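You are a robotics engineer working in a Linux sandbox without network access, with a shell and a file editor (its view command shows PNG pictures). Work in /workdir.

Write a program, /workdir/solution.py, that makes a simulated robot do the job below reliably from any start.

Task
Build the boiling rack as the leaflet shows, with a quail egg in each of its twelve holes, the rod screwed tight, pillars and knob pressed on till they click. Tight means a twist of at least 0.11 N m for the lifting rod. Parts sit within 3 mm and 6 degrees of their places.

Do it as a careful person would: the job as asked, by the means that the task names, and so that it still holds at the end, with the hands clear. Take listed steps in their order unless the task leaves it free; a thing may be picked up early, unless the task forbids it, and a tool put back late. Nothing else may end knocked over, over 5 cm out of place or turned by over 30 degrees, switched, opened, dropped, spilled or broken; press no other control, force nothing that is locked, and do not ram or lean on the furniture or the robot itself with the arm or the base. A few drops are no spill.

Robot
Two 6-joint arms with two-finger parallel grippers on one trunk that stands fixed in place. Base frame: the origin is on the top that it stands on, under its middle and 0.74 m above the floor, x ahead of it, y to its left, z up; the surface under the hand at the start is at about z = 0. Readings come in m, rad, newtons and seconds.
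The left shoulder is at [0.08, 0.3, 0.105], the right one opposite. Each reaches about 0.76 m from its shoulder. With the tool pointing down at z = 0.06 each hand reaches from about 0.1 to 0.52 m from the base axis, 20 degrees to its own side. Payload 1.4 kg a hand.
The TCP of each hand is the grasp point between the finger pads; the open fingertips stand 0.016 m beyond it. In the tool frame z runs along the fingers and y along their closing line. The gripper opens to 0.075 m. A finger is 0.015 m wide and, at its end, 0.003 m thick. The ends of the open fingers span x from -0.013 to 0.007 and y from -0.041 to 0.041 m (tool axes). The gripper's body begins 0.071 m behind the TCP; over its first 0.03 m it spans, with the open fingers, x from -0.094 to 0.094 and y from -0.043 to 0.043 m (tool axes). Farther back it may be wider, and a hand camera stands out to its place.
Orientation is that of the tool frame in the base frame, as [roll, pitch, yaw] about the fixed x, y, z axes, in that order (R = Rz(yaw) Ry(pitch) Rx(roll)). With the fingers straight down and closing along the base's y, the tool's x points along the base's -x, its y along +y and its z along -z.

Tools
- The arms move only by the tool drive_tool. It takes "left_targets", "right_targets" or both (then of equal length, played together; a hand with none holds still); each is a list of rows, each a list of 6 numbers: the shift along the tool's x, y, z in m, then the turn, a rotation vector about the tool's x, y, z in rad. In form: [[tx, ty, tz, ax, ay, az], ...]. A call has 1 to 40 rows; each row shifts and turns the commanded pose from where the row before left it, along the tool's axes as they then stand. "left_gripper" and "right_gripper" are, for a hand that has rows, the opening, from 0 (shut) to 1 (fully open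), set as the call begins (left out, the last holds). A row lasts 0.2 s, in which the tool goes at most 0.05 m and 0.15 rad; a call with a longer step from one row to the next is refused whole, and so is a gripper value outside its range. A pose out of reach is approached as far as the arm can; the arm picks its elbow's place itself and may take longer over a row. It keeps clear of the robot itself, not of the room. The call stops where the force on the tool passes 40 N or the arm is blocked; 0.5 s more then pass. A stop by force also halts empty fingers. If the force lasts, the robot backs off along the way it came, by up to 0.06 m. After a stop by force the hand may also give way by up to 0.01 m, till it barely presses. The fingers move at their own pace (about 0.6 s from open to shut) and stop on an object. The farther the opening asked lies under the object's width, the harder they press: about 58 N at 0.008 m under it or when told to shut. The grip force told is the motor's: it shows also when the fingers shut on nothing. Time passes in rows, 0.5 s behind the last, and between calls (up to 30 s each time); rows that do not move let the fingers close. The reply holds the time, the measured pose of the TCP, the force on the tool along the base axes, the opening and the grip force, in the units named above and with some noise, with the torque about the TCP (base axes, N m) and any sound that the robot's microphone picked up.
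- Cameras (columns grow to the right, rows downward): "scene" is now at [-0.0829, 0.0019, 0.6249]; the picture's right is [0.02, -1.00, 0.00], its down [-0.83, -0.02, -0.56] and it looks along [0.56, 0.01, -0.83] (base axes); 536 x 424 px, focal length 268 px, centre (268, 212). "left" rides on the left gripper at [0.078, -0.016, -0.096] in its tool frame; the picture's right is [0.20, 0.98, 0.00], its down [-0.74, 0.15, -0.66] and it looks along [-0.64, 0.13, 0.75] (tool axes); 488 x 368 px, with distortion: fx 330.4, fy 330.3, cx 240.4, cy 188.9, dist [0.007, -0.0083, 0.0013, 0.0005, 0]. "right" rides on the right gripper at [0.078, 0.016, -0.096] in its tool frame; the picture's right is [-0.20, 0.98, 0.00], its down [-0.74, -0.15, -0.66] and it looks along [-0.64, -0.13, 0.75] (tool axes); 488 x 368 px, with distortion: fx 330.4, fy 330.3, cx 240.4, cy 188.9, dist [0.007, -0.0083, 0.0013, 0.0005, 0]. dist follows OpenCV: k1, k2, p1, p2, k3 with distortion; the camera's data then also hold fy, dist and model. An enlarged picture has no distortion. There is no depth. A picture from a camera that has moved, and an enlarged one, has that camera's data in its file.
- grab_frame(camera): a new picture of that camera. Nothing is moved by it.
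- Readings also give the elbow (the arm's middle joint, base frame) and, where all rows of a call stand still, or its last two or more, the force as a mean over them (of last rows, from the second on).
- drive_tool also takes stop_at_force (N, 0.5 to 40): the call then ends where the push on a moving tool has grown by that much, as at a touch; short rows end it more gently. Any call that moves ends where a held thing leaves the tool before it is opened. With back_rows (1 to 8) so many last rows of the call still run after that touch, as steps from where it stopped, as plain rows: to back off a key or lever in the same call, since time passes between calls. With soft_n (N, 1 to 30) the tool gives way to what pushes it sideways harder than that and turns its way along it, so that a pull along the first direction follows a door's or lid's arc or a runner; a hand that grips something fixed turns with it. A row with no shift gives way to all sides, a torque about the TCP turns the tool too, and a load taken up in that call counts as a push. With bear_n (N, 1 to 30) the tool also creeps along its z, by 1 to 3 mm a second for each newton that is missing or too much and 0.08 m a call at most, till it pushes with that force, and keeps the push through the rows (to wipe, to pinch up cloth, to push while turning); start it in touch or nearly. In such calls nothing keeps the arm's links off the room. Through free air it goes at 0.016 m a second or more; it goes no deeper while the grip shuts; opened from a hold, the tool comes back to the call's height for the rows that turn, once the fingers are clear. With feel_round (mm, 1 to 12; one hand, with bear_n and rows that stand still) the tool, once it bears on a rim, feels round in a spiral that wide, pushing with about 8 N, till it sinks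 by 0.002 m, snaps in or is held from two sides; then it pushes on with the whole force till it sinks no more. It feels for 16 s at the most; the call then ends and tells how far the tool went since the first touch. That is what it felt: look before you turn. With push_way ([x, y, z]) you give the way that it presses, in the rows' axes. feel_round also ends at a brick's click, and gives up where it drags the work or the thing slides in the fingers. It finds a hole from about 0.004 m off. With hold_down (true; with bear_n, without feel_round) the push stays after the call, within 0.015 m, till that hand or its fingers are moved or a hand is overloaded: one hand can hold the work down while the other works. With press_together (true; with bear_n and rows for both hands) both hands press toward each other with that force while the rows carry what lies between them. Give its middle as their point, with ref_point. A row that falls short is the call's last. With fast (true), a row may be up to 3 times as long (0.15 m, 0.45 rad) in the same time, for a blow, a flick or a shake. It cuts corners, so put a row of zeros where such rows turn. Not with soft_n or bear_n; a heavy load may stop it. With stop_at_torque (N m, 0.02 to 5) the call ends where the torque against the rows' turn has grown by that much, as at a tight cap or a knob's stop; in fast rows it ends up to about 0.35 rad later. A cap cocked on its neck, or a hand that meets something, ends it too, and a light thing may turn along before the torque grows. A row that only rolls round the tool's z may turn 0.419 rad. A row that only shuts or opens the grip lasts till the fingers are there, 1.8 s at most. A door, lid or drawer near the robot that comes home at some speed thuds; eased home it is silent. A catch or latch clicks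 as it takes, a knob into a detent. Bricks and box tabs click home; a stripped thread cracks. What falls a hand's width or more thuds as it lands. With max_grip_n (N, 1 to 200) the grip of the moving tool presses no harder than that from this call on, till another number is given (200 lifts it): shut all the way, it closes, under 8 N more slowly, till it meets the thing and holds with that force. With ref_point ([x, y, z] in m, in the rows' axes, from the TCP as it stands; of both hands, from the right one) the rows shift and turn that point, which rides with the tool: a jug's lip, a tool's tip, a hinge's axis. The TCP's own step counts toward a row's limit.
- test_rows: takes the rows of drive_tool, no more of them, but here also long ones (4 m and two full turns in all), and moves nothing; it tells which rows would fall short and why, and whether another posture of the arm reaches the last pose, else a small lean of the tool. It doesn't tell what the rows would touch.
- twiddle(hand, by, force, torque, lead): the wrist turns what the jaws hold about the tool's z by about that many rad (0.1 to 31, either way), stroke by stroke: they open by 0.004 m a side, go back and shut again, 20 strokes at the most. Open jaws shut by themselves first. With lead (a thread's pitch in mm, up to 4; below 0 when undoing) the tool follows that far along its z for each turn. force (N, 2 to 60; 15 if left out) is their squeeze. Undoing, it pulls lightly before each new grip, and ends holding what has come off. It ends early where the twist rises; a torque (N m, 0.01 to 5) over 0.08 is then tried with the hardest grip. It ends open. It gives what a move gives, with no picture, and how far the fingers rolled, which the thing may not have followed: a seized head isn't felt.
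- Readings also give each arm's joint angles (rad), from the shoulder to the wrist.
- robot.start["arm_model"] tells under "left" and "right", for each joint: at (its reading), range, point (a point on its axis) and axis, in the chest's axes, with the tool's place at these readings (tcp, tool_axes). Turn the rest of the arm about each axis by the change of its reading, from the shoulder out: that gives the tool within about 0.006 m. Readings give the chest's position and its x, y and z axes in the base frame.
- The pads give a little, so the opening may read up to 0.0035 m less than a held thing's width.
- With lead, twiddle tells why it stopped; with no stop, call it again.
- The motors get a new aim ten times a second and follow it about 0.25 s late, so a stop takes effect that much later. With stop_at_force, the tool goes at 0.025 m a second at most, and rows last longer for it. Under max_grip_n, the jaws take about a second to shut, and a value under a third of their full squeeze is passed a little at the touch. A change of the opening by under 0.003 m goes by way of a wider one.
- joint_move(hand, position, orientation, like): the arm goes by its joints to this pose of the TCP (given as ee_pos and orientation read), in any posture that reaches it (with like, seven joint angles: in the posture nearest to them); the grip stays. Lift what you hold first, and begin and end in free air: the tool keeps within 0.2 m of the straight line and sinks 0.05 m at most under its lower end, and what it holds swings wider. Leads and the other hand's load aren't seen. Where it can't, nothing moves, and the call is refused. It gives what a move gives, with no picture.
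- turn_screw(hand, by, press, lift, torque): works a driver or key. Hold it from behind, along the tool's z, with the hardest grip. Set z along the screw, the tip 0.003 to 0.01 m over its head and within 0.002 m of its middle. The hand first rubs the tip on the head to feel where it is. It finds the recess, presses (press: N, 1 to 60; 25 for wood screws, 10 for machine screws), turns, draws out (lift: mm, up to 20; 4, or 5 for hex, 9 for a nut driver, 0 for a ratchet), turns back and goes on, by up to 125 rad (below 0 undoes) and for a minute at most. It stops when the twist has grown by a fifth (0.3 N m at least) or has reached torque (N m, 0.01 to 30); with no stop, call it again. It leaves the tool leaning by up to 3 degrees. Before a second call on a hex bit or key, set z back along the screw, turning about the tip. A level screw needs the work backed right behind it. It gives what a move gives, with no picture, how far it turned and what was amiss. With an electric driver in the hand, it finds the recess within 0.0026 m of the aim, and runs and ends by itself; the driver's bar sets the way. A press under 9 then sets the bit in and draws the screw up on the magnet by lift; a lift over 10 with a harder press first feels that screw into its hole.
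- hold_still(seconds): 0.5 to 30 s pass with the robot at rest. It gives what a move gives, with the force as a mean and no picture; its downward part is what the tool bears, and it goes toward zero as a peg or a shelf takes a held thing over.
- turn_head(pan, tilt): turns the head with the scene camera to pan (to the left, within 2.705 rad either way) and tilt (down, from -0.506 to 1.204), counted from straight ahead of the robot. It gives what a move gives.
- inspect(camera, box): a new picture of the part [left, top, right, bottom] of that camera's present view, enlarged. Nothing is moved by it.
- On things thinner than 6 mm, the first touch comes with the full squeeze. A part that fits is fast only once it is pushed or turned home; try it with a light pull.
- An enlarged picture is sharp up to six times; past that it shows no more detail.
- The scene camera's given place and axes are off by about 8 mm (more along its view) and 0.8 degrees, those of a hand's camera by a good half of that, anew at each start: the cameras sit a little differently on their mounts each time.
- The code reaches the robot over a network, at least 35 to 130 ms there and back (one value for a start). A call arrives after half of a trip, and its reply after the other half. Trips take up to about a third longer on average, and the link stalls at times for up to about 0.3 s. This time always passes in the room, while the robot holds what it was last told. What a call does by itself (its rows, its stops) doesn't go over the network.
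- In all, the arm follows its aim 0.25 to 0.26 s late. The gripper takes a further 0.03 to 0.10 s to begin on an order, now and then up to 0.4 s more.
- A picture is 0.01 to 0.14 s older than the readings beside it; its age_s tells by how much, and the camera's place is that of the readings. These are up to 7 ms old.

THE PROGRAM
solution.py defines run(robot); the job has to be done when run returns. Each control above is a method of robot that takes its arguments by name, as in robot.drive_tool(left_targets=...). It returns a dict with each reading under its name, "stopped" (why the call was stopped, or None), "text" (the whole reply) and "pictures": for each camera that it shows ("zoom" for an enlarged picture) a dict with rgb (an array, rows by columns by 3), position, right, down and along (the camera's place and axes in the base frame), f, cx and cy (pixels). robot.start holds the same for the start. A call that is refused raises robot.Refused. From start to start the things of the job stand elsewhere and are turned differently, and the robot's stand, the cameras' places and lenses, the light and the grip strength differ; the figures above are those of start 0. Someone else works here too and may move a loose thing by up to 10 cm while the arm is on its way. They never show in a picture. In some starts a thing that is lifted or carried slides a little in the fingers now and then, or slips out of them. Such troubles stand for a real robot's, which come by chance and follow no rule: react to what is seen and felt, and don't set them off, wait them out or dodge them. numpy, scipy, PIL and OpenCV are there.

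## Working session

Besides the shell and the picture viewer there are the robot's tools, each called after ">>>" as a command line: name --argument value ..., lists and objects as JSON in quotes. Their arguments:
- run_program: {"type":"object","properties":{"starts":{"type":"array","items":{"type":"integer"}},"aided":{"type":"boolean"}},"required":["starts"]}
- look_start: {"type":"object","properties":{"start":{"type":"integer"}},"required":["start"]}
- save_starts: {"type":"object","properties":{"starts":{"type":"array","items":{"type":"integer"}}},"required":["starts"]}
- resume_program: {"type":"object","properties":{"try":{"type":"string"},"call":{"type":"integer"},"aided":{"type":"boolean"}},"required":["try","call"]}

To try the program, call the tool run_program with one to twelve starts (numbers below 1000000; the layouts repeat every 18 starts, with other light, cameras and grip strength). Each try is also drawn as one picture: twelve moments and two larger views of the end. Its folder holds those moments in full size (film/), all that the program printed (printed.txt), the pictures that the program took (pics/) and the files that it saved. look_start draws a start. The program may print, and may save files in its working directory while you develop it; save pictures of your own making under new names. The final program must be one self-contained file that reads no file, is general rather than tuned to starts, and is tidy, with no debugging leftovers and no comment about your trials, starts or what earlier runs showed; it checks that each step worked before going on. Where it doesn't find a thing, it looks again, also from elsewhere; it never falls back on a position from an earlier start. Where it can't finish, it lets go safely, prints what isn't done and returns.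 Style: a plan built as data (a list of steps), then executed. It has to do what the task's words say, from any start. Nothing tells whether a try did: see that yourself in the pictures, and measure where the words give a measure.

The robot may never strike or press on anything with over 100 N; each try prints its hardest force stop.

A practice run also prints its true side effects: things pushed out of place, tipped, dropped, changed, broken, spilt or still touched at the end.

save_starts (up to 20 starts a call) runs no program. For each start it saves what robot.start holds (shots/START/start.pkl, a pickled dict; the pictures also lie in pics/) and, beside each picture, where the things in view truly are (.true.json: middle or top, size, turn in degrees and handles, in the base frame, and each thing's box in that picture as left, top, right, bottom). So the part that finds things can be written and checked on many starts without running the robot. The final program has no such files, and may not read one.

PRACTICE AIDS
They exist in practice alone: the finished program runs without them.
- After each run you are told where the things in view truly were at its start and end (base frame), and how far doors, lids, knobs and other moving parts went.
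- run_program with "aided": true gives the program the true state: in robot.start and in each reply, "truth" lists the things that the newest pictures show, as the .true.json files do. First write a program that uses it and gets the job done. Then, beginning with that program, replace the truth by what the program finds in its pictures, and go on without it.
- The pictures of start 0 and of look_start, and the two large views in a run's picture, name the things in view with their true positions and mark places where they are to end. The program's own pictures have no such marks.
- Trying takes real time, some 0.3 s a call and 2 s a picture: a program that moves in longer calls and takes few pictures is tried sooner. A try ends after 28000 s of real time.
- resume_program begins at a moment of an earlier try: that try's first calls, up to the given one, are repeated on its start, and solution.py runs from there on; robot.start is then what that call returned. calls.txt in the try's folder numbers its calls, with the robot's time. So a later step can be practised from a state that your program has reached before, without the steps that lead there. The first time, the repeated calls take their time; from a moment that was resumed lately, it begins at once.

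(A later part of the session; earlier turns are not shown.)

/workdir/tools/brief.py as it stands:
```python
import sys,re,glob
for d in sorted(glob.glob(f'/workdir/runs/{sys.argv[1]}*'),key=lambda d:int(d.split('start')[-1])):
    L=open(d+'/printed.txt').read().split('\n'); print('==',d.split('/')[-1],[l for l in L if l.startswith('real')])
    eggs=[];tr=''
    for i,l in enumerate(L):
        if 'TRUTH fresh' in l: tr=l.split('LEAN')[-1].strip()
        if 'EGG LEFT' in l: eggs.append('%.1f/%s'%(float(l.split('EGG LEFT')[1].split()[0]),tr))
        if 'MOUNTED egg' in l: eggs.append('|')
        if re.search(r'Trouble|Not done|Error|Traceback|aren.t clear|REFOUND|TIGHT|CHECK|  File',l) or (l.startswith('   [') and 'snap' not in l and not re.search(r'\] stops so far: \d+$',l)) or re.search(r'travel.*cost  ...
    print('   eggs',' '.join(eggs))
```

>>> run_program --starts '[83,88,77,90,93,96,97,99,102,103,104,107]' --aided true

```text
start 83: the program ran to its end; ended at 738 s after 564 calls; force stops 0; side effects: none; picture: runs/024_start83/film.png
truly, at the start (base frame, m): egg rack base middle [0.384, -0.046, 0.016], turned -153.0 degrees; upper egg tier middle [0.452, 0.178, 0.01], turned -86.0 degrees; fresh quail egg middle [0.15, 0.157, 0.023], turned 105.0 degrees; fresh quail egg middle [0.197, 0.138, 0.023], turned 117.0 degrees; fresh quail egg middle [0.131, 0.111, 0.023], turned 27.0 degrees; fresh quail egg middle [0.178, 0.092, 0.023], turned 161.0 degrees; fresh quail egg middle [0.112, 0.064, 0.023], turned -17.0 degrees; fresh quail egg middle [0.159, 0.046, 0.023], turned -169.0 degrees; fresh quail egg middle [0.155, -0.107, 0.023], turned 11.0 degrees; fresh quail egg middle [0.203, -0.094, 0.023], turned 17.0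 degrees; fresh quail egg middle [0.168, -0.155, 0.023], turned 20.0 degrees; fresh quail egg middle [0.216, -0.143, 0.023], turned 125.0 degrees; fresh quail egg middle [0.181, -0.204, 0.023], turned -125.0 degrees; fresh quail egg middle [0.229, -0.191, 0.023], turned 76.0 degrees; rack pillar middle [0.491, -0.219, 0.028], turned -40.0 degrees; rack pillar middle [0.522, -0.004, 0.028], turned -146.0 degrees
truly, at the end (base frame, m): egg rack base middle [0.386, -0.046, 0.016], turned -151.0 degrees; upper egg tier middle [0.358, -0.038, 0.071], turned -171.0 degrees; fresh quail egg middle [0.195, 0.139, 0.023], turned 91.0 degrees; fresh quail egg middle [0.176, 0.093, 0.023], turned 141.0 degrees; fresh quail egg middle [0.111, 0.064, 0.023], turned 93.0 degrees; fresh quail egg middle [0.158, 0.046, 0.023], turned 159.0 degrees; fresh quail egg middle [0.2, -0.094, 0.023], turned 32.0 degrees; fresh quail egg middle [0.179, -0.203, 0.023], turned 87.0 degrees; rack pillar middle [0.318, -0.044, 0.043], turned 168.0 degrees; rack pillar middle [0.419, -0.105, 0.043], turned 157.0 degrees; lifting rod middle [0.416, -0.375, 0.071], turned -90.0 degrees; rack knob middle [0.234, -0.322, 0.013], turned 155.0 degrees; pot support arm middle [0.285, 0.359, 0.073], turned -90.0 degrees; pot support arm middle [0.34, 0.359, 0.073], turned -90.0 degrees; pot support arm middle [0.395, 0.359, 0.073], turned -90.0 degrees; arm holder middle [0.34, 0.355, 0.026], turned -90.0 degrees

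start 88: the program ran to its end; ended at 1209 s after 925 calls; force stops 0; side effects: none; picture: runs/024_start88/film.png
truly, at the start (base frame, m): egg rack base middle [0.17, 0.012, 0.016], turned -90.0 degrees; upper egg tier middle [0.434, 0.306, 0.01], turned -96.0 degrees; fresh quail egg middle [0.248, 0.265, 0.023], turned 113.0 degrees; fresh quail egg middle [0.296, 0.253, 0.023], turned 125.0 degrees; fresh quail egg middle [0.236, 0.216, 0.023], turned 35.0 degrees; fresh quail egg middle [0.284, 0.204, 0.023], turned 169.0 degrees; fresh quail egg middle [0.224, 0.168, 0.023], turned -9.0 degrees; fresh quail egg middle [0.272, 0.156, 0.023], turned -160.0 degrees; fresh quail egg middle [0.303, -0.163, 0.023], turned -2.0 degrees; fresh quail egg middle [0.353, -0.161, 0.023], turned 4.0 degrees; fresh quail egg middle [0.304, -0.213, 0.023], turned 7.0 degrees; fresh quail egg middle [0.355, -0.211, 0.023], turned 112.0 degrees; fresh quail egg middle [0.306, -0.263, 0.023], turned -138.0 degrees; fresh quail egg middle [0.356, -0.261, 0.023], turned 63.0 degrees; rack pillar middle [0.191, -0.107, 0.028], turned 55.0 degrees; rack pillar middle [0.373, -0.017, 0.028], turned 24.0 degrees
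truly, at the end (base frame, m): egg rack base middle [0.169, 0.013, 0.016], turned -92.0 degrees; upper egg tier middle [0.169, 0.013, 0.071], turned 148.0 degrees; fresh quail egg middle [0.212, 0.035, 0.073], turned 106.0 degrees; fresh quail egg middle [0.129, 0.038, 0.073], turned -104.0 degrees; fresh quail egg middle [0.171, 0.061, 0.024], turned -27.0 degrees; fresh quail egg middle [0.171, 0.061, 0.073], turned -123.0 degrees; fresh quail egg middle [0.127, -0.01, 0.073], turned 10.0 degrees; fresh quail egg middle [0.209, -0.013, 0.024], turned -18.0 degrees; fresh quail egg middle [0.168, -0.036, 0.073], turned 143.0 degrees; fresh quail egg middle [0.21, -0.013, 0.073], turned 54.0 degrees; rack pillar middle [0.237, 0.01, 0.043], turned 82.0 degrees; rack pillar middle [0.138, 0.073, 0.043], turned -152.0 degrees; lifting rod middle [0.169, 0.013, 0.078], turned -8.0 degrees; rack knob middle [0.169, 0.013, 0.143], turned 164.0 degrees; pot support arm middle [0.285, 0.459, 0.073], turned -90.0 degrees; pot support arm middle [0.34, 0.459, 0.073], turned -90.0 degrees

start 77: the program ran to its end; ended at 1761 s after 1450 calls; force stops 0; side effects: none; picture: runs/024_start77/film.png
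truly, at the start (base frame, m): egg rack base middle [0.345, -0.244, 0.016], turned -94.0 degrees; upper egg tier middle [0.433, -0.02, 0.01], turned -89.0 degrees; fresh quail egg middle [0.147, -0.037, 0.023], turned 94.0 degrees; fresh quail egg middle [0.189, -0.064, 0.023], turned 106.0 degrees; fresh quail egg middle [0.12, -0.079, 0.023], turned 17.0 degrees; fresh quail egg middle [0.162, -0.106, 0.023], turned 150.0 degrees; fresh quail egg middle [0.093, -0.121, 0.023], turned -27.0 degrees; fresh quail egg middle [0.136, -0.148, 0.023], turned -179.0 degrees; fresh quail egg middle [0.158, -0.421, 0.023], turned 6.0 degrees; fresh quail egg middle [0.207, -0.412, 0.023], turned 12.0 degrees; fresh quail egg middle [0.167, -0.47, 0.023], turned 16.0 degrees; fresh quail egg middle [0.216, -0.461, 0.023], turned 121.0 degrees; fresh quail egg middle [0.176, -0.519, 0.023], turned -130.0 degrees; fresh quail egg middle [0.225, -0.51, 0.023], turned 71.0 degrees; rack pillar middle [0.444, -0.533, 0.036], turned 77.0 degrees; rack pillar middle [0.299, -0.385, 0.028], turned 45.0 degrees
truly, at the end (base frame, m): egg rack base middle [0.344, -0.244, 0.016], turned -97.0 degrees; upper egg tier middle [0.345, -0.244, 0.071], turned 143.0 degrees; fresh quail egg middle [0.306, -0.215, 0.073], turned 109.0 degrees; fresh quail egg middle [0.35, -0.197, 0.073], turned -2.0 degrees; fresh quail egg middle [0.389, -0.225, 0.073], turned 26.0 degrees; fresh quail egg middle [0.339, -0.292, 0.073], turned 22.0 degrees; fresh quail egg middle [0.3, -0.263, 0.073], turned 49.0 degrees; fresh quail egg middle [0.305, -0.215, 0.024], turned -60.0 degrees; fresh quail egg middle [0.383, -0.273, 0.073], turned -123.0 degrees; rack pillar middle [0.411, -0.252, 0.043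], turned 98.0 degrees; rack pillar middle [0.317, -0.181, 0.043], turned -74.0 degrees; lifting rod middle [0.344, -0.244, 0.078], turned 1.0 degrees; rack knob middle [0.344, -0.244, 0.143], turned 172.0 degrees; small gas cylinder middle [0.341, 0.33, 0.089], turned -90.0 degrees; pot support arm middle [0.285, 0.159, 0.073], turned -90.0 degrees; pot support arm middle [0.34, 0.159, 0.073], turned -90.0 degrees

start 90: the program ran to its end; ended at 1661 s after 1216 calls; force stops 0; side effects: none; picture: runs/024_start90/film.png
truly, at the start (base frame, m): egg rack base middle [0.277, 0.055, 0.016], turned -95.0 degrees; upper egg tier middle [0.396, 0.265, 0.01], turned 102.0 degrees; fresh quail egg middle [0.164, 0.29, 0.023], turned 133.0 degrees; fresh quail egg middle [0.213, 0.296, 0.023], turned 145.0 degrees; fresh quail egg middle [0.169, 0.24, 0.023], turned 56.0 degrees; fresh quail egg middle [0.219, 0.246, 0.023], turned -171.0 degrees; fresh quail egg middle [0.175, 0.191, 0.023], turned 12.0 degrees; fresh quail egg middle [0.225, 0.196, 0.023], turned -140.0 degrees; fresh quail egg middle [0.138, -0.108, 0.023], turned 4.0 degrees; fresh quail egg middle [0.187, -0.101, 0.023], turned 10.0 degrees; fresh quail egg middle [0.145, -0.157, 0.023], turned 13.0 degrees; fresh quail egg middle [0.194, -0.15, 0.023], turned 119.0 degrees; fresh quail egg middle [0.152, -0.207, 0.023], turned -132.0 degrees; fresh quail egg middle [0.201, -0.2, 0.023], turned 69.0 degrees; rack pillar middle [0.478, 0.031, 0.028], turned 116.0 degrees; rack pillar middle [0.443, -0.104, 0.036], turned -7.0 degrees
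truly, at the end (base frame, m): egg rack base middle [0.321, 0.084, 0.016], turned -98.0 degrees; upper egg tier middle [0.32, 0.084, 0.071], turned 141.0 degrees; fresh quail egg middle [0.276, 0.067, 0.073], turned 81.0 degrees; fresh quail egg middle [0.283, 0.114, 0.073], turned 55.0 degrees; fresh quail egg middle [0.283, 0.114, 0.024], turned 22.0 degrees; fresh quail egg middle [0.358, 0.054, 0.073], turned 117.0 degrees; fresh quail egg middle [0.328, 0.132, 0.073], turned 41.0 degrees; fresh quail egg middle [0.365, 0.101, 0.073], turned 14.0 degrees; fresh quail egg middle [0.313, 0.037, 0.073], turned -26.0 degrees; rack pillar middle [0.295, 0.147, 0.043], turned 94.0 degrees; rack pillar middle [0.279, 0.031, 0.043], turned -46.0 degrees; rack pillar middle [0.388, 0.075, 0.043], turned -91.0 degrees; lifting rod middle [0.321, 0.084, 0.078], turned 26.0 degrees; rack knob middle [0.321, 0.084, 0.143], turned -174.0 degrees; pot support arm middle [0.235, 0.459, 0.073], turned -90.0 degrees; pot support arm middle [0.29, 0.459, 0.073], turned -90.0 degrees

start 93: the program ran to its end; ended at 1113 s after 836 calls; force stops 0; side effects: none; picture: runs/024_start93/film.png
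truly, at the start (base frame, m): egg rack base middle [0.273, -0.07, 0.016], turned -94.0 degrees; upper egg tier middle [0.443, 0.14, 0.01], turned -104.0 degrees; fresh quail egg middle [0.226, 0.193, 0.023], turned 114.0 degrees; fresh quail egg middle [0.275, 0.182, 0.023], turned 126.0 degrees; fresh quail egg middle [0.215, 0.144, 0.023], turned 37.0 degrees; fresh quail egg middle [0.264, 0.133, 0.023], turned 170.0 degrees; fresh quail egg middle [0.204, 0.095, 0.023], turned -7.0 degrees; fresh quail egg middle [0.253, 0.084, 0.023], turned -159.0 degrees; fresh quail egg middle [0.236, -0.242, 0.023], turned -2.0 degrees; fresh quail egg middle [0.286, -0.241, 0.023], turned 3.0 degrees; fresh quail egg middle [0.238, -0.292, 0.023], turned 7.0 degrees; fresh quail egg middle [0.288, -0.291, 0.023], turned 112.0 degrees; fresh quail egg middle [0.239, -0.342, 0.023], turned -138.0 degrees; fresh quail egg middle [0.289, -0.341, 0.023], turned 63.0 degrees; rack pillar middle [0.119, -0.189, 0.028], turned -175.0 degrees; rack pillar middle [0.634, -0.324, 0.028], turned -79.0 degrees
truly, at the end (base frame, m): egg rack base middle [0.273, -0.069, 0.016], turned -94.0 degrees; upper egg tier middle [0.273, -0.07, 0.071], turned -94.0 degrees; fresh quail egg middle [0.226, 0.192, 0.023], turned 100.0 degrees; fresh quail egg middle [0.264, 0.133, 0.023], turned 163.0 degrees; fresh quail egg middle [0.204, 0.095, 0.023], turned 81.0 degrees; fresh quail egg middle [0.23, -0.241, 0.023], turned -59.0 degrees; fresh quail egg middle [0.28, -0.244, 0.023], turned -20.0 degrees; fresh quail egg middle [0.27, -0.117, 0.024], turned -140.0 degrees; fresh quail egg middle [0.316, -0.048, 0.024], turned 2.0 degrees; fresh quail egg middle [0.273, -0.344, 0.023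], turned -16.0 degrees; rack pillar middle [0.235, -0.126, 0.043], turned -39.0 degrees; lifting rod middle [0.337, -0.341, 0.012], turned -115.0 degrees; rack knob middle [0.478, -0.149, 0.021], turned 0.0 degrees; pot support arm middle [0.285, 0.359, 0.073], turned -90.0 degrees; pot support arm middle [0.34, 0.359, 0.073], turned -90.0 degrees; pot support arm middle [0.395, 0.359, 0.073], turned -90.0 degrees

start 96: the program ran to its end; ended at 1257 s after 1101 calls; force stops 1, the hardest at 40 N; side effects: none; picture: runs/024_start96/film.png
truly, at the start (base frame, m): egg rack base middle [0.269, 0.027, 0.016], turned -72.0 degrees; upper egg tier middle [0.45, 0.285, 0.01], turned -89.0 degrees; fresh quail egg middle [0.233, 0.277, 0.023], turned 116.0 degrees; fresh quail egg middle [0.282, 0.268, 0.023], turned 128.0 degrees; fresh quail egg middle [0.223, 0.228, 0.023], turned 39.0 degrees; fresh quail egg middle [0.272, 0.219, 0.023], turned 172.0 degrees; fresh quail egg middle [0.214, 0.179, 0.023], turned -6.0 degrees; fresh quail egg middle [0.263, 0.17, 0.023], turned -157.0 degrees; fresh quail egg middle [0.232, -0.114, 0.023], turned -2.0 degrees; fresh quail egg middle [0.282, -0.112, 0.023], turned 4.0 degrees; fresh quail egg middle [0.234, -0.164, 0.023], turned 8.0 degrees; fresh quail egg middle [0.284, -0.162, 0.023], turned 113.0 degrees; fresh quail egg middle [0.237, -0.214, 0.023], turned -137.0 degrees; fresh quail egg middle [0.286, -0.212, 0.023], turned 64.0 degrees; rack pillar middle [0.472, 0.108, 0.028], turned -137.0 degrees; rack pillar middle [0.363, -0.31, 0.028], turned 129.0 degrees
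truly, at the end (base frame, m): egg rack base middle [0.266, 0.023, 0.016], turned -85.0 degrees; upper egg tier middle [0.266, 0.022, 0.071], turned 155.0 degrees; fresh quail egg middle [0.222, 0.043, 0.073], turned -73.0 degrees; fresh quail egg middle [0.305, 0.05, 0.073], turned -138.0 degrees; fresh quail egg middle [0.262, 0.07, 0.073], turned -138.0 degrees; fresh quail egg middle [0.309, 0.002, 0.073], turned -72.0 degrees; fresh quail egg middle [0.309, 0.002, 0.024], turned -7.0 degrees; fresh quail egg middle [0.227, -0.005, 0.073], turned -42.0 degrees; fresh quail egg middle [0.27, -0.026, 0.073], turned -170.0 degrees; fresh quail egg middle [0.226, -0.005, 0.024], turned 126.0 degrees; rack pillar middle [0.227, 0.079, 0.043], turned 154.0 degrees; rack pillar middle [0.237, -0.039, 0.043], turned -15.0 degrees; lifting rod middle [0.266, 0.023, 0.078], turned -54.0 degrees; rack knob middle [0.266, 0.023, 0.143], turned -58.0 degrees; pot support arm middle [0.285, 0.459, 0.073], turned -90.0 degrees; pot support arm middle [0.34, 0.459, 0.073], turned -90.0 degrees

start 97: the program ran to its end; ended at 1222 s after 919 calls; force stops 0; side effects: none; picture: runs/024_start97/film.png
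truly, at the start (base frame, m): egg rack base middle [0.238, -0.058, 0.016], turned -70.0 degrees; upper egg tier middle [0.435, 0.196, 0.01], turned -98.0 degrees; fresh quail egg middle [0.192, 0.204, 0.023], turned 108.0 degrees; fresh quail egg middle [0.24, 0.188, 0.023], turned 120.0 degrees; fresh quail egg middle [0.176, 0.157, 0.023], turned 30.0 degrees; fresh quail egg middle [0.223, 0.141, 0.023], turned 164.0 degrees; fresh quail egg middle [0.16, 0.11, 0.023], turned -14.0 degrees; fresh quail egg middle [0.207, 0.094, 0.023], turned -165.0 degrees; fresh quail egg middle [0.197, -0.236, 0.023], turned 10.0 degrees; fresh quail egg middle [0.246, -0.224, 0.023], turned 16.0 degrees; fresh quail egg middle [0.209, -0.284, 0.023], turned 19.0 degrees; fresh quail egg middle [0.258, -0.272, 0.023], turned 125.0 degrees; fresh quail egg middle [0.222, -0.333, 0.023], turned -126.0 degrees; fresh quail egg middle [0.27, -0.321, 0.023], turned 75.0 degrees; rack pillar middle [0.383, -0.134, 0.028], turned 1.0 degrees; rack pillar middle [0.362, -0.334, 0.028], turned 162.0 degrees
truly, at the end (base frame, m): egg rack base middle [0.238, -0.058, 0.016], turned -70.0 degrees; upper egg tier middle [0.239, -0.058, 0.071], turned 170.0 degrees; fresh quail egg middle [0.192, 0.203, 0.023], turned 115.0 degrees; fresh quail egg middle [0.239, 0.187, 0.023], turned 149.0 degrees; fresh quail egg middle [0.269, -0.021, 0.024], turned -26.0 degrees; fresh quail egg middle [0.223, 0.14, 0.023], turned -176.0 degrees; fresh quail egg middle [0.207, 0.093, 0.023], turned 161.0 degrees; fresh quail egg middle [0.197, -0.235, 0.023], turned -9.0 degrees; fresh quail egg middle [0.285, -0.066, 0.024], turned 60.0 degrees; fresh quail egg middle [0.222, -0.332, 0.023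], turned 23.0 degrees; fresh quail egg middle [0.208, -0.095, 0.024], turned -178.0 degrees; rack pillar middle [0.186, -0.015, 0.043], turned 36.0 degrees; rack pillar middle [0.302, -0.034, 0.043], turned 154.0 degrees; rack pillar middle [0.227, -0.125, 0.043], turned -70.0 degrees; lifting rod middle [0.284, -0.404, 0.011], turned -41.0 degrees; rack knob middle [0.399, 0.067, 0.013], turned -159.0 degrees

start 99: the program ran to its end; ended at 1234 s after 973 calls; force stops 0; side effects: none; picture: runs/024_start99/film.png
truly, at the start (base frame, m): egg rack base middle [0.226, -0.072, 0.016], turned 150.0 degrees; upper egg tier middle [0.446, 0.139, 0.01], turned 101.0 degrees; fresh quail egg middle [0.194, 0.219, 0.023], turned 107.0 degrees; fresh quail egg middle [0.241, 0.202, 0.023], turned 119.0 degrees; fresh quail egg middle [0.177, 0.172, 0.023], turned 30.0 degrees; fresh quail egg middle [0.224, 0.155, 0.023], turned 163.0 degrees; fresh quail egg middle [0.16, 0.125, 0.023], turned -15.0 degrees; fresh quail egg middle [0.207, 0.108, 0.023], turned -166.0 degrees; fresh quail egg middle [0.25, -0.215, 0.023], turned -4.0 degrees; fresh quail egg middle [0.3, -0.215, 0.023], turned 2.0 degrees; fresh quail egg middle [0.25, -0.265, 0.023], turned 5.0 degrees; fresh quail egg middle [0.3, -0.265, 0.023], turned 111.0 degrees; fresh quail egg middle [0.25, -0.315, 0.023], turned -140.0 degrees; fresh quail egg middle [0.3, -0.315, 0.023], turned 61.0 degrees; rack pillar middle [0.508, -0.091, 0.028], turned 148.0 degrees; rack pillar middle [0.393, -0.05, 0.028], turned -41.0 degrees
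truly, at the end (base frame, m): egg rack base middle [0.223, -0.073, 0.016], turned 142.0 degrees; upper egg tier middle [0.223, -0.073, 0.071], turned 143.0 degrees; fresh quail egg middle [0.217, -0.12, 0.073], turned 81.0 degrees; fresh quail egg middle [0.179, -0.091, 0.073], turned 2.0 degrees; fresh quail egg middle [0.261, -0.102, 0.073], turned 51.0 degrees; fresh quail egg middle [0.216, -0.121, 0.024], turned 42.0 degrees; fresh quail egg middle [0.229, -0.025, 0.073], turned 55.0 degrees; fresh quail egg middle [0.185, -0.043, 0.073], turned -60.0 degrees; fresh quail egg middle [0.267, -0.054, 0.073], turned 46.0 degrees; rack pillar middle [0.197, -0.01, 0.043], turned -160.0 degrees; rack pillar middle [0.181, -0.127, 0.043], turned 135.0 degrees; rack pillar middle [0.29, -0.082, 0.043], turned -35.0 degrees; lifting rod middle [0.223, -0.073, 0.078], turned -26.0 degrees; rack knob middle [0.223, -0.073, 0.143], turned 51.0 degrees; pot support arm middle [0.285, 0.359, 0.073], turned -90.0 degrees; pot support arm middle [0.34, 0.359, 0.073], turned -90.0 degrees

start 102: the program ran to its end; ended at 1197 s after 954 calls; force stops 0; side effects: none; picture: runs/024_start102/film.png
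truly, at the start (base frame, m): egg rack base middle [0.376, 0.047, 0.016], turned -93.0 degrees; upper egg tier middle [0.443, 0.297, 0.01], turned -96.0 degrees; fresh quail egg middle [0.135, 0.161, 0.023], turned 163.0 degrees; fresh quail egg middle [0.175, 0.191, 0.023], turned 175.0 degrees; fresh quail egg middle [0.165, 0.121, 0.023], turned 86.0 degrees; fresh quail egg middle [0.205, 0.151, 0.023], turned -141.0 degrees; fresh quail egg middle [0.194, 0.081, 0.023], turned 42.0 degrees; fresh quail egg middle [0.235, 0.111, 0.023], turned -110.0 degrees; fresh quail egg middle [0.142, -0.107, 0.023], turned 13.0 degrees; fresh quail egg middle [0.19, -0.092, 0.023], turned 19.0 degrees; fresh quail egg middle [0.157, -0.155, 0.023], turned 22.0 degrees; fresh quail egg middle [0.205, -0.14, 0.023], turned 128.0 degrees; fresh quail egg middle [0.172, -0.203, 0.023], turned -123.0 degrees; fresh quail egg middle [0.219, -0.188, 0.023], turned 78.0 degrees; rack pillar middle [0.28, -0.109, 0.028], turned -89.0 degrees; rack pillar middle [0.237, -0.03, 0.028], turned 104.0 degrees
truly, at the end (base frame, m): egg rack base middle [0.376, 0.047, 0.016], turned -97.0 degrees; upper egg tier middle [0.377, 0.047, 0.071], turned 143.0 degrees; fresh quail egg middle [0.338, 0.076, 0.024], turned 142.0 degrees; fresh quail egg middle [0.382, 0.095, 0.024], turned 125.0 degrees; fresh quail egg middle [0.421, 0.066, 0.073], turned 167.0 degrees; fresh quail egg middle [0.415, 0.018, 0.073], turned -87.0 degrees; fresh quail egg middle [0.332, 0.028, 0.073], turned 58.0 degrees; fresh quail egg middle [0.338, 0.076, 0.073], turned -6.0 degrees; fresh quail egg middle [0.382, 0.095, 0.073], turned -74.0 degrees; fresh quail egg middle [0.332, 0.028, 0.024],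 turned -8.0 degrees; fresh quail egg middle [0.371, -0.001, 0.073], turned 64.0 degrees; rack pillar middle [0.349, 0.11, 0.043], turned -80.0 degrees; rack pillar middle [0.444, 0.039, 0.043], turned -174.0 degrees; rack pillar middle [0.336, -0.007, 0.043], turned 27.0 degrees; lifting rod middle [0.376, 0.047, 0.078], turned -37.0 degrees; rack knob middle [0.376, 0.047, 0.143], turned 54.0 degrees

start 103: the program ran to its end; ended at 1235 s after 866 calls; force stops 0; side effects: none; picture: runs/024_start103/film.png
truly, at the start (base frame, m): egg rack base middle [0.353, -0.061, 0.016], turned -91.0 degrees; upper egg tier middle [0.445, 0.189, 0.01], turned -79.0 degrees; fresh quail egg middle [0.129, 0.153, 0.023], turned 131.0 degrees; fresh quail egg middle [0.179, 0.157, 0.023], turned 143.0 degrees; fresh quail egg middle [0.133, 0.103, 0.023], turned 54.0 degrees; fresh quail egg middle [0.183, 0.107, 0.023], turned -173.0 degrees; fresh quail egg middle [0.137, 0.053, 0.023], turned 9.0 degrees; fresh quail egg middle [0.187, 0.057, 0.023], turned -142.0 degrees; fresh quail egg middle [0.252, -0.201, 0.023], turned -8.0 degrees; fresh quail egg middle [0.302, -0.204, 0.023], turned -2.0 degrees; fresh quail egg middle [0.249, -0.251, 0.023], turned 2.0 degrees; fresh quail egg middle [0.299, -0.254, 0.023], turned 107.0 degrees; fresh quail egg middle [0.246, -0.301, 0.023], turned -143.0 degrees; fresh quail egg middle [0.296, -0.304, 0.023], turned 58.0 degrees; rack pillar middle [0.325, 0.077, 0.028], turned 54.0 degrees; rack pillar middle [0.227, -0.003, 0.028], turned 67.0 degrees
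truly, at the end (base frame, m): egg rack base middle [0.353, -0.061, 0.016], turned -91.0 degrees; upper egg tier middle [0.354, -0.061, 0.071], turned 149.0 degrees; fresh quail egg middle [0.129, 0.153, 0.023], turned 82.0 degrees; fresh quail egg middle [0.312, -0.036, 0.024], turned -115.0 degrees; fresh quail egg middle [0.132, 0.103, 0.023], turned 40.0 degrees; fresh quail egg middle [0.311, -0.085, 0.024], turned 54.0 degrees; fresh quail egg middle [0.251, -0.2, 0.023], turned -30.0 degrees; fresh quail egg middle [0.394, -0.086, 0.024], turned -60.0 degrees; fresh quail egg middle [0.248, -0.25, 0.023], turned -9.0 degrees; fresh quail egg middle [0.395, -0.038, 0.024], turned 54.0 degrees; fresh quail egg middle [0.246, -0.3, 0.023], turned -72.0 degrees; fresh quail egg middle [0.296, -0.303, 0.023], turned 45.0 degrees; rack pillar middle [0.318, -0.12, 0.043], turned 129.0 degrees; rack pillar middle [0.421, -0.063, 0.043], turned -81.0 degrees; lifting rod middle [0.16, -0.132, 0.011], turned -84.0 degrees; rack knob middle [0.47, -0.147, 0.013], turned 41.0 degrees

start 104: the program ran to its end; ended at 1467 s after 1191 calls; force stops 0; side effects: none; picture: runs/024_start104/film.png
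truly, at the start (base frame, m): egg rack base middle [0.421, 0.041, 0.016], turned -92.0 degrees; upper egg tier middle [0.444, 0.223, 0.01], turned -94.0 degrees; fresh quail egg middle [0.173, 0.215, 0.023], turned 106.0 degrees; fresh quail egg middle [0.22, 0.197, 0.023], turned 118.0 degrees; fresh quail egg middle [0.155, 0.168, 0.023], turned 29.0 degrees; fresh quail egg middle [0.202, 0.15, 0.023], turned 162.0 degrees; fresh quail egg middle [0.138, 0.121, 0.023], turned -15.0 degrees; fresh quail egg middle [0.184, 0.103, 0.023], turned -167.0 degrees; fresh quail egg middle [0.242, -0.111, 0.023], turned -1.0 degrees; fresh quail egg middle [0.292, -0.108, 0.023], turned 5.0 degrees; fresh quail egg middle [0.245, -0.161, 0.023], turned 9.0 degrees; fresh quail egg middle [0.296, -0.158, 0.023], turned 114.0 degrees; fresh quail egg middle [0.249, -0.211, 0.023], turned -136.0 degrees; fresh quail egg middle [0.298, -0.208, 0.023], turned 65.0 degrees; rack pillar middle [0.237, -0.053, 0.028], turned -25.0 degrees; rack pillar middle [0.154, -0.1, 0.028], turned 125.0 degrees
truly, at the end (base frame, m): egg rack base middle [0.411, 0.044, 0.016], turned -108.0 degrees; upper egg tier middle [0.411, 0.044, 0.071], turned 132.0 degrees; fresh quail egg middle [0.364, 0.034, 0.073], turned -10.0 degrees; fresh quail egg middle [0.426, 0.09, 0.073], turned 157.0 degrees; fresh quail egg middle [0.458, 0.054, 0.073], turned 20.0 degrees; fresh quail egg middle [0.458, 0.053, 0.024], turned 102.0 degrees; fresh quail egg middle [0.379, 0.08, 0.073], turned -51.0 degrees; fresh quail egg middle [0.364, 0.034, 0.024], turned 49.0 degrees; fresh quail egg middle [0.396, -0.001, 0.073], turned -121.0 degrees; fresh quail egg middle [0.443, 0.008, 0.073], turned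 -33.0 degrees; fresh quail egg middle [0.443, 0.007, 0.024], turned 98.0 degrees; rack pillar middle [0.476, 0.022, 0.043], turned 18.0 degrees; rack pillar middle [0.36, -0.002, 0.043], turned -21.0 degrees; lifting rod middle [0.411, 0.044, 0.078], turned -126.0 degrees; rack knob middle [0.411, 0.044, 0.143], turned 9.0 degrees; pot support arm middle [0.285, 0.459, 0.073], turned -90.0 degrees

start 107: the program ran to its end; ended at 2388 s after 1728 calls; force stops 0; side effects: none; picture: runs/024_start107/film.png
truly, at the start (base frame, m): egg rack base middle [0.339, -0.051, 0.016], turned -157.0 degrees; upper egg tier middle [0.425, 0.152, 0.01], turned -90.0 degrees; fresh quail egg middle [0.249, 0.21, 0.023], turned 109.0 degrees; fresh quail egg middle [0.297, 0.195, 0.023], turned 121.0 degrees; fresh quail egg middle [0.234, 0.162, 0.023], turned 31.0 degrees; fresh quail egg middle [0.281, 0.147, 0.023], turned 165.0 degrees; fresh quail egg middle [0.218, 0.115, 0.023], turned -13.0 degrees; fresh quail egg middle [0.266, 0.1, 0.023], turned -164.0 degrees; fresh quail egg middle [0.255, -0.216, 0.023], turned -5.0 degrees; fresh quail egg middle [0.305, -0.217, 0.023], turned 1.0 degrees; fresh quail egg middle [0.255, -0.266, 0.023], turned 5.0 degrees; fresh quail egg middle [0.305, -0.267, 0.023], turned 110.0 degrees; fresh quail egg middle [0.255, -0.316, 0.023], turned -140.0 degrees; fresh quail egg middle [0.304, -0.317, 0.023], turned 61.0 degrees; rack pillar middle [0.359, -0.414, 0.028], turned -74.0 degrees; rack pillar middle [0.359, -0.292, 0.028], turned 63.0 degrees
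truly, at the end (base frame, m): egg rack base middle [0.339, -0.052, 0.016], turned -157.0 degrees; upper egg tier middle [0.338, -0.052, 0.071], turned -37.0 degrees; fresh quail egg middle [0.249, 0.209, 0.023], turned 130.0 degrees; fresh quail egg middle [0.296, 0.193, 0.023], turned 123.0 degrees; fresh quail egg middle [0.281, 0.146, 0.023], turned -177.0 degrees; fresh quail egg middle [0.217, 0.114, 0.023], turned 30.0 degrees; fresh quail egg middle [0.304, -0.215, 0.023], turned -8.0 degrees; fresh quail egg middle [0.303, -0.315, 0.023], turned 40.0 degrees; rack pillar middle [0.271, -0.044, 0.043], turned -6.0 degrees; lifting rod middle [0.109, -0.083, 0.012], turned 122.0 degrees; rack knob middle [0.16, -0.241, 0.013], turned 10.0 degrees; pot support arm middle [0.285, 0.359, 0.073], turned -90.0 degrees; pot support arm middle [0.34, 0.359, 0.073], turned -90.0 degrees; pot support arm middle [0.395, 0.359, 0.073], turned -90.0 degrees; arm holder middle [0.34, 0.355, 0.026], turned -90.0 degrees; pulp egg holder middle [0.279, -0.265, 0.007], turned -91.0 degrees
```

```bash
cd /workdir; python3 tools/brief.py 024 150 | head -150
```

```text
== 024_start77 ['real 5631 cpu 1122 calls 1450']
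   Trouble in the step 'press the three pillars onto the base': practice drop
    215: REFOUND base [ 0.07 -0.04 0. 0. 0. 0.01]
    219: REFOUND upper tier [ 0.3 -0.06 0. 0. 0. 0. ]
    584: travel right option 16 cost 2.018
   Trouble in the step 'lay the upper tier on the pillars': practice drop
    613: REFOUND base [-0.64 -0.96 0. 0. 0. -0.18]
    617: REFOUND upper tier [-1.27 -1.91 0. -0. 0. 0.03]
    732: travel right option 16 cost 2.466
   Trouble in the step 'set the rod through the hub': practice drop
    775: REFOUND upper tier [ 0.71 -0.18 0. -0.01 -0.07 0.14]
    1184: TIGHT [ 0.19 -0.63 0. ]
   Trouble in the step 'stand six eggs in the upper tier': practice drop
    1326: REFOUND upper tier [-0.82 0.26 0. 0. 0. 0.1 ]
   Trouble in the step 'press the knob onto the rod': practice drop
    1400: REFOUND upper tier [0.36 0.28 0. 0. 0. 0.13]
   eggs 0.9/1 | 1.2/1 | 0.4/0 | 1.5/1 | 0.5/3 | 0.9/1 | 0.2/0 | 0.6/0 | 1.2/1 | 0.4/1 | 1.0/0 | 0.6/3 |
== 024_start83 ['real 1878 cpu 280 calls 564']
   Trouble in the step 'press the three pillars onto the base': practice drop
    125: REFOUND base [-0.13 0.02 0. 0. 0. 0. ]
    129: REFOUND upper tier [-0.13 -0.09 0. 0. 0. -0.01]
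   Trouble in the step 'lay the upper tier on the pillars': practice drop
    492: REFOUND base [ 1.28 -0.75 0. 0. 0. -0.16]
    496: REFOUND upper tier [-0.82 0.26 0. -0. 0. -0.01]
    517: travel left option 16 cost 2.203
    530: travel left option 16 cost 4.793
    [531 drive_tool] heard: thud | stopped in row 17 (left hand): the held thing left the tool; the commanded pose is now the measured one
   Trouble in the step 'lay the upper tier on the pillars': the left arm was stopped on its way
    540: REFOUND base [0. 0. 0. 0. 0. 0.]
    542: REFOUND base [0. 0. 0. 0. 0. 0.]
   Trouble in the step 'lay the upper tier on the pillars': the head camera doesn't find the base
    546: REFOUND base [0. 0. 0. 0. 0. 0.]
    548: REFOUND base [0. 0. 0. 0. 0. 0.]
   Trouble in the step 'lay the upper tier on the pillars': the head camera doesn't find the base
    554: REFOUND base [0. 0. 0. 0. 0. 0.]
    556: REFOUND base [0. 0. 0. 0. 0. 0.]
   Trouble in the step 'lay the upper tier on the pillars': the head camera doesn't find the base
    560: REFOUND base [0. 0. 0. 0. 0. 0.]
    562: REFOUND base [0. 0. 0. 0. 0. 0.]
   Trouble in the step 'lay the upper tier on the pillars': the head camera doesn't find the base
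   Not done: lay the upper tier on the pillars
   Not done: set the rod through the hub
   Not done: screw the rod tight
   Not done: stand six eggs in the upper tier
   Not done: press the knob onto the rod
   eggs 1.6/1 | 0.2/1 | 1.1/2 | 1.2/1 | 0.5/1 | 2.0/3 |
== 024_start88 ['real 3205 cpu 392 calls 925']
   Trouble in the step 'press the three pillars onto the base': practice drop
    135: REFOUND base [-0.01 0.01 0. 0. 0. 0.01]
    139: REFOUND upper tier [-0.34 -0.21 0. 0. 0. -0.01]
    250: travel left option 16 cost 2.771
   Trouble in the step 'lay the upper tier on the pillars': practice drop
    427: REFOUND base [ 0.01 1.85 0. 0. 0. -0.1 ]
    431: REFOUND upper tier [ 0.18 -0.08 0. -0. -0. 0. ]
   Trouble in the step 'set the rod through the hub': practice drop
    509: REFOUND upper tier [-0.04 0.14 0. 0.01 -0.06 0.65]
    684: TIGHT [0.18 0.32 0. ]
   Trouble in the step 'stand six eggs in the upper tier': practice drop
    820: REFOUND upper tier [-0.81 1.78 0. 0. 0. -0.22]
   Trouble in the step 'press the knob onto the rod': practice drop
    881: REFOUND upper tier [-0.14 0.77 0. 0. 0. -0.06]
   eggs 1.1/2 | 3.1/3 | 1.4/1 | 1.0/0 | 0.4/1 | 1.3/4 | 0.6/3 | 1.0/1 | 0.7/1 | 0.8/1 | 0.8/3 | 0.9/3 |
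== 024_start90 ['real 4785 cpu 696 calls 1216']
   Trouble in the step 'look the table over': the head camera doesn't find the base
   Trouble in the step 'press the three pillars onto the base': practice drop
    193: REFOUND base [-0.11 -0.02 0. 0. 0. -0.01]
    197: REFOUND upper tier [ 0.02 -0.02 0. 0. 0. -0. ]
   Trouble in the step 'lay the upper tier on the pillars': practice drop
    511: REFOUND base [-0.1 1.33 0. 0. 0. 0.15]
    515: REFOUND upper tier [ 2.27 1.56 0. 0. -0. 0.18]
   Trouble in the step 'set the rod through the hub': practice drop
    611: REFOUND upper tier [ 0.42 0.17 0. 0.05 -0.11 -0.66]
    [688 drive_tool] left hand out of reach, approached as far as the arm can: row 27 (row 27: the arm would meet the robot's body; short by 0.032 m and 
   Trouble in the step 'set the rod through the hub': the left arm was stopped on its way
    698: REFOUND upper tier [-0.01 -0. 0. 0. 0. -0. ]
    979: TIGHT [ 0.31 -0.52 0. ]
    [1095 drive_tool] left hand out of reach, approached as far as the arm can: row 2 (row 2: the arm would meet the robot's body; short by 0.008 m and 0
    [1097 drive_tool] left hand out of reach, approached as far as the arm can: row 3 (row 3: the arm would meet the robot's body; short by 0.011 m and 0
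   Trouble in the step 'press the knob onto the rod': practice drop
    1168: REFOUND upper tier [-0.87 0.74 0. 0. 0. -0.21]
   eggs 0.6/0 | 0.2/1 | 1.4/2 | 0.2/0 | 0.8/0 | 3.0/3 | 0.7/0 | 2.0/3 | 0.5/3 | 1.3/2 | 0.8/0 | 2.0/3 |
== 024_start93 ['real 4306 cpu 983 calls 836']
   Trouble in the step 'press the three pillars onto the base': practice drop
    127: REFOUND base [ 0. -0. 0. 0. 0. -0.]
    131: REFOUND upper tier [-0.04 -0.06 0. 0. 0. 0. ]
    399: travel left option 16 cost 4.423
   Trouble in the step 'lay the upper tier on the pillars': practice drop
    421: REFOUND base [1.82 1.2 0. 0. 0. 0.18]
    425: REFOUND upper tier [-0.27 0.89 0. 0. -0. 0.03]
   Trouble in the step 'lay the upper tier on the pillars': the upper tier isn't where it should be
    459: REFOUND base [ 0.02 -0.01 0. 0. 0. 0.01]
    463: REFOUND upper tier [-43.13 -51.13 0. 0. 0. -1.37]
    497: travel left option 16 cost 5.113
   Trouble in the step 'set the rod through the hub': practice drop
    564: REFOUND upper tier [-0.16 -0.34 0. -0.02 -0.2 0.25]
   Trouble in the step 'set the rod through the hub': no hand can take the rod to its place
    622: REFOUND upper tier [-0.11 0.02 0. 0. 0. 0. ]
   Trouble in the step 'set the rod through the hub': no hand can take the rod to its place
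    676: REFOUND upper tier [ 0.02 -0. 0. 0. 0. -0. ]
   Trouble in the step 'set the rod through the hub': no hand can take the rod to its place
    732: REFOUND upper tier [-0.02 0.01 0. 0. 0. -0. ]
   Trouble in the step 'set the rod through the hub': no hand can take the rod to its place
    786: REFOUND upper tier [ 0.02 -0.01 0. 0. 0. 0. ]
   Trouble in the step 'set the rod through the hub': no hand can take the rod to its place
   Not done: set the rod through the hub
   Not done: screw the rod tight
   Not done: stand six eggs in the upper tier
   Not done: press the knob onto the rod
   eggs 0.9/0 | 0.8/1 | 0.6/0 | 1.4/1 | 0.5/0 | 2.3/0 |
== 024_start96 ['real 3361 cpu 330 calls 1101']
   Trouble in the step 'press the three pillars onto the base': practice drop
    125: REFOUND base [-0.11 0.01 0. 0. 0. -0.01]
    129: REFOUND upper tier [0.03 0.02 0. 0. 0. 0.01]
    [175 drive_tool] stops so far: 1, the hardest at 40 N | stopped in row 1 (right hand): the force on the tool passed its limit at 40 N (the readings a
    [177 drive_tool] stops so far: 1, the hardest at 40 N
    [179 drive_tool] stops so far: 1, the hardest at 40 N
    [181 drive_tool] stops so far: 1, the hardest at 40 N
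    [183 drive_tool] stops so far: 1, the hardest at 40 N
    [185 drive_tool] stops so far: 1, the hardest at 40 N
    [187 drive_tool] stops so far: 1, the hardest at 40 N
    [189 drive_tool] stops so far: 1, the hardest at 40 N
    [190 drive_tool] stops so far: 1, the hardest at 40 N
    [191 drive_tool] stops so far: 1, the hardest at 40 N
    [192 drive_tool] stops so far: 1, the hardest at 40 N
    [194 drive_tool] stops so far: 1, the hardest at 40 N
    [195 drive_tool] stops so far: 1, the hardest at 40 N
    [197 drive_tool] stops so far: 1, the hardest at 40 N
    [198 drive_tool] stops so far: 1, the hardest at 40 N
    [200 drive_tool] stops so far: 1, the hardest at 40 N
    [203 drive_tool] stops so far: 1, the hardest at 40 N
    [205 drive_tool] stops so far: 1, the hardest at 40 N
    [207 drive_tool] stops so far: 1, the hardest at 40 N
    [209 drive_tool] stops so far: 1, the hardest at 40 N
    [211 drive_tool] stops so far: 1, the hardest at 40 N
    [213 drive_tool] stops so far: 1, the hardest at 40 N
    [214 drive_tool] stops so far: 1, the hardest at 40 N
    [215 drive_tool] stops so far: 1, the hardest at 40 N
    [216 drive_tool] stops so far: 1, the hardest at 40 N
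    [217 drive_tool] stops so far: 1, the hardest at 40 N
    [219 drive_tool] stops so far: 1, the hardest at 40 N
    [221 drive_tool] stops so far: 1, the hardest at 40 N
    [223 drive_tool] stops so far: 1, the hardest at 40 N
    [225 drive_tool] stops so far: 1, the hardest at 40 N
    [226 drive_tool] stops so far: 1, the hardest at 40 N
    [228 drive_tool] stops so far: 1, the hardest at 40 N
    [231 drive_tool] stops so far: 1, the hardest at 40 N
    [233 drive_tool] stops so far: 1, the hardest at 40 N
    [235 drive_tool] stops so far: 1, the hardest at 40 N
    [237 drive_tool] stops so far: 1, the hardest at 40 N
    [239 drive_tool] stops so far: 1, the hardest at 40 NTraceback (most recent call last):
  File "/workdir/tools/brief.py", line 9, in <module>
    if re.search(r'Trouble|Not done|Error|Traceback|aren.t clear|REFOUND|TIGHT|CHECK|  File',l) or (l.startswith('   [') and 'snap' not in l and not re.search(r'\] stops so far: \d+$',l)) or re.search(r'travel.*cost ([2-9]|\d\d)',l): print('  ',re.sub(r'\s+',' ',l)[:int(sys.argv[2]) if len(sys.argv)>2 else 170])
                                                                                                                                                                                                                                          ~~~~~^^^^^^^^^^^^^^^^^^^^^^^^^^^^^^^^^^^^^^^^^^^^^^^^^^^^^^^^^^^^^^^^^^^^^^^^^^
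BrokenPipeError: [Errno 32] Broken pipe
```

```bash
cd /workdir; ls; ls tools exp src; wc -l src/*; cat exp/drop.py
```

```text
__pycache__
exp
pics
runs
shots
solution.py
src
start0
tools
exp:
drop.py
e1.py
e10.py
e11.py
e12.py
e13.py
e2.py
e3.py
e4.py
e5.py
e6.py
e7.py
e8.py
e9.py
lib0.py

src:
10_geometry.py
20_shapes.py
30_vision.py
40_arm.py
50_room.py
60_moves.py
70_hands.py
80_steps.py

tools:
brief.py
build.sh
calls.py
cands.py
cases.py
changes.py
clutter.py
data0.py
dev.py
dry.py
eggs.py
embed.py
fit0.py
kin0.py
logwrap.py
mont.py
mosaic.py
pic.py
plates.py
refine.py
refit.py
relocate.py
replate.py
replay.py
seatstats.py
setin.py
show.sh
slides.py
stats.py
strays.py
sub.py
survey.py
truthroom.py
   97 src/10_geometry.py
  150 src/20_shapes.py
  322 src/30_vision.py
  257 src/40_arm.py
  333 src/50_room.py
  119 src/60_moves.py
  475 src/70_hands.py
  135 src/80_steps.py
 1888 total


# practice only: lets one part of each kind fall just after it was lifted, to exercise the recovery
DROPPED = []
_travel = travel


def travel(room, arm, q, opening=None):
    shape = arm.load and arm.load.shape
    last_egg = shape is EGG and len(room.loose(EGG)) == 0 and int(abs(room.arms[0].home.sum()) * 1000) % 3 == 0
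    if shape and shape not in DROPPED and (shape is not EGG or last_egg):
        DROPPED.append(shape)
        dbg("DROP", shape.name, arm.load.middle)
        up = arm.solve_leaning(moved(arm.T, UP * (0.03 if shape is ROD else 0.012)))
        arm.drive([up])
        arm.drive([arm.solve_leaning(moved(arm.T, UP * 0.06))] if arm.solve_leaning(moved(arm.T, UP * 0.06)) is not None else [up], opening=GRIPS[shape].width + 4 * MM)
        arm.rest(4, opening=0)
        raise Trouble("practice drop")
    return _travel(room, arm, q, opening)
```

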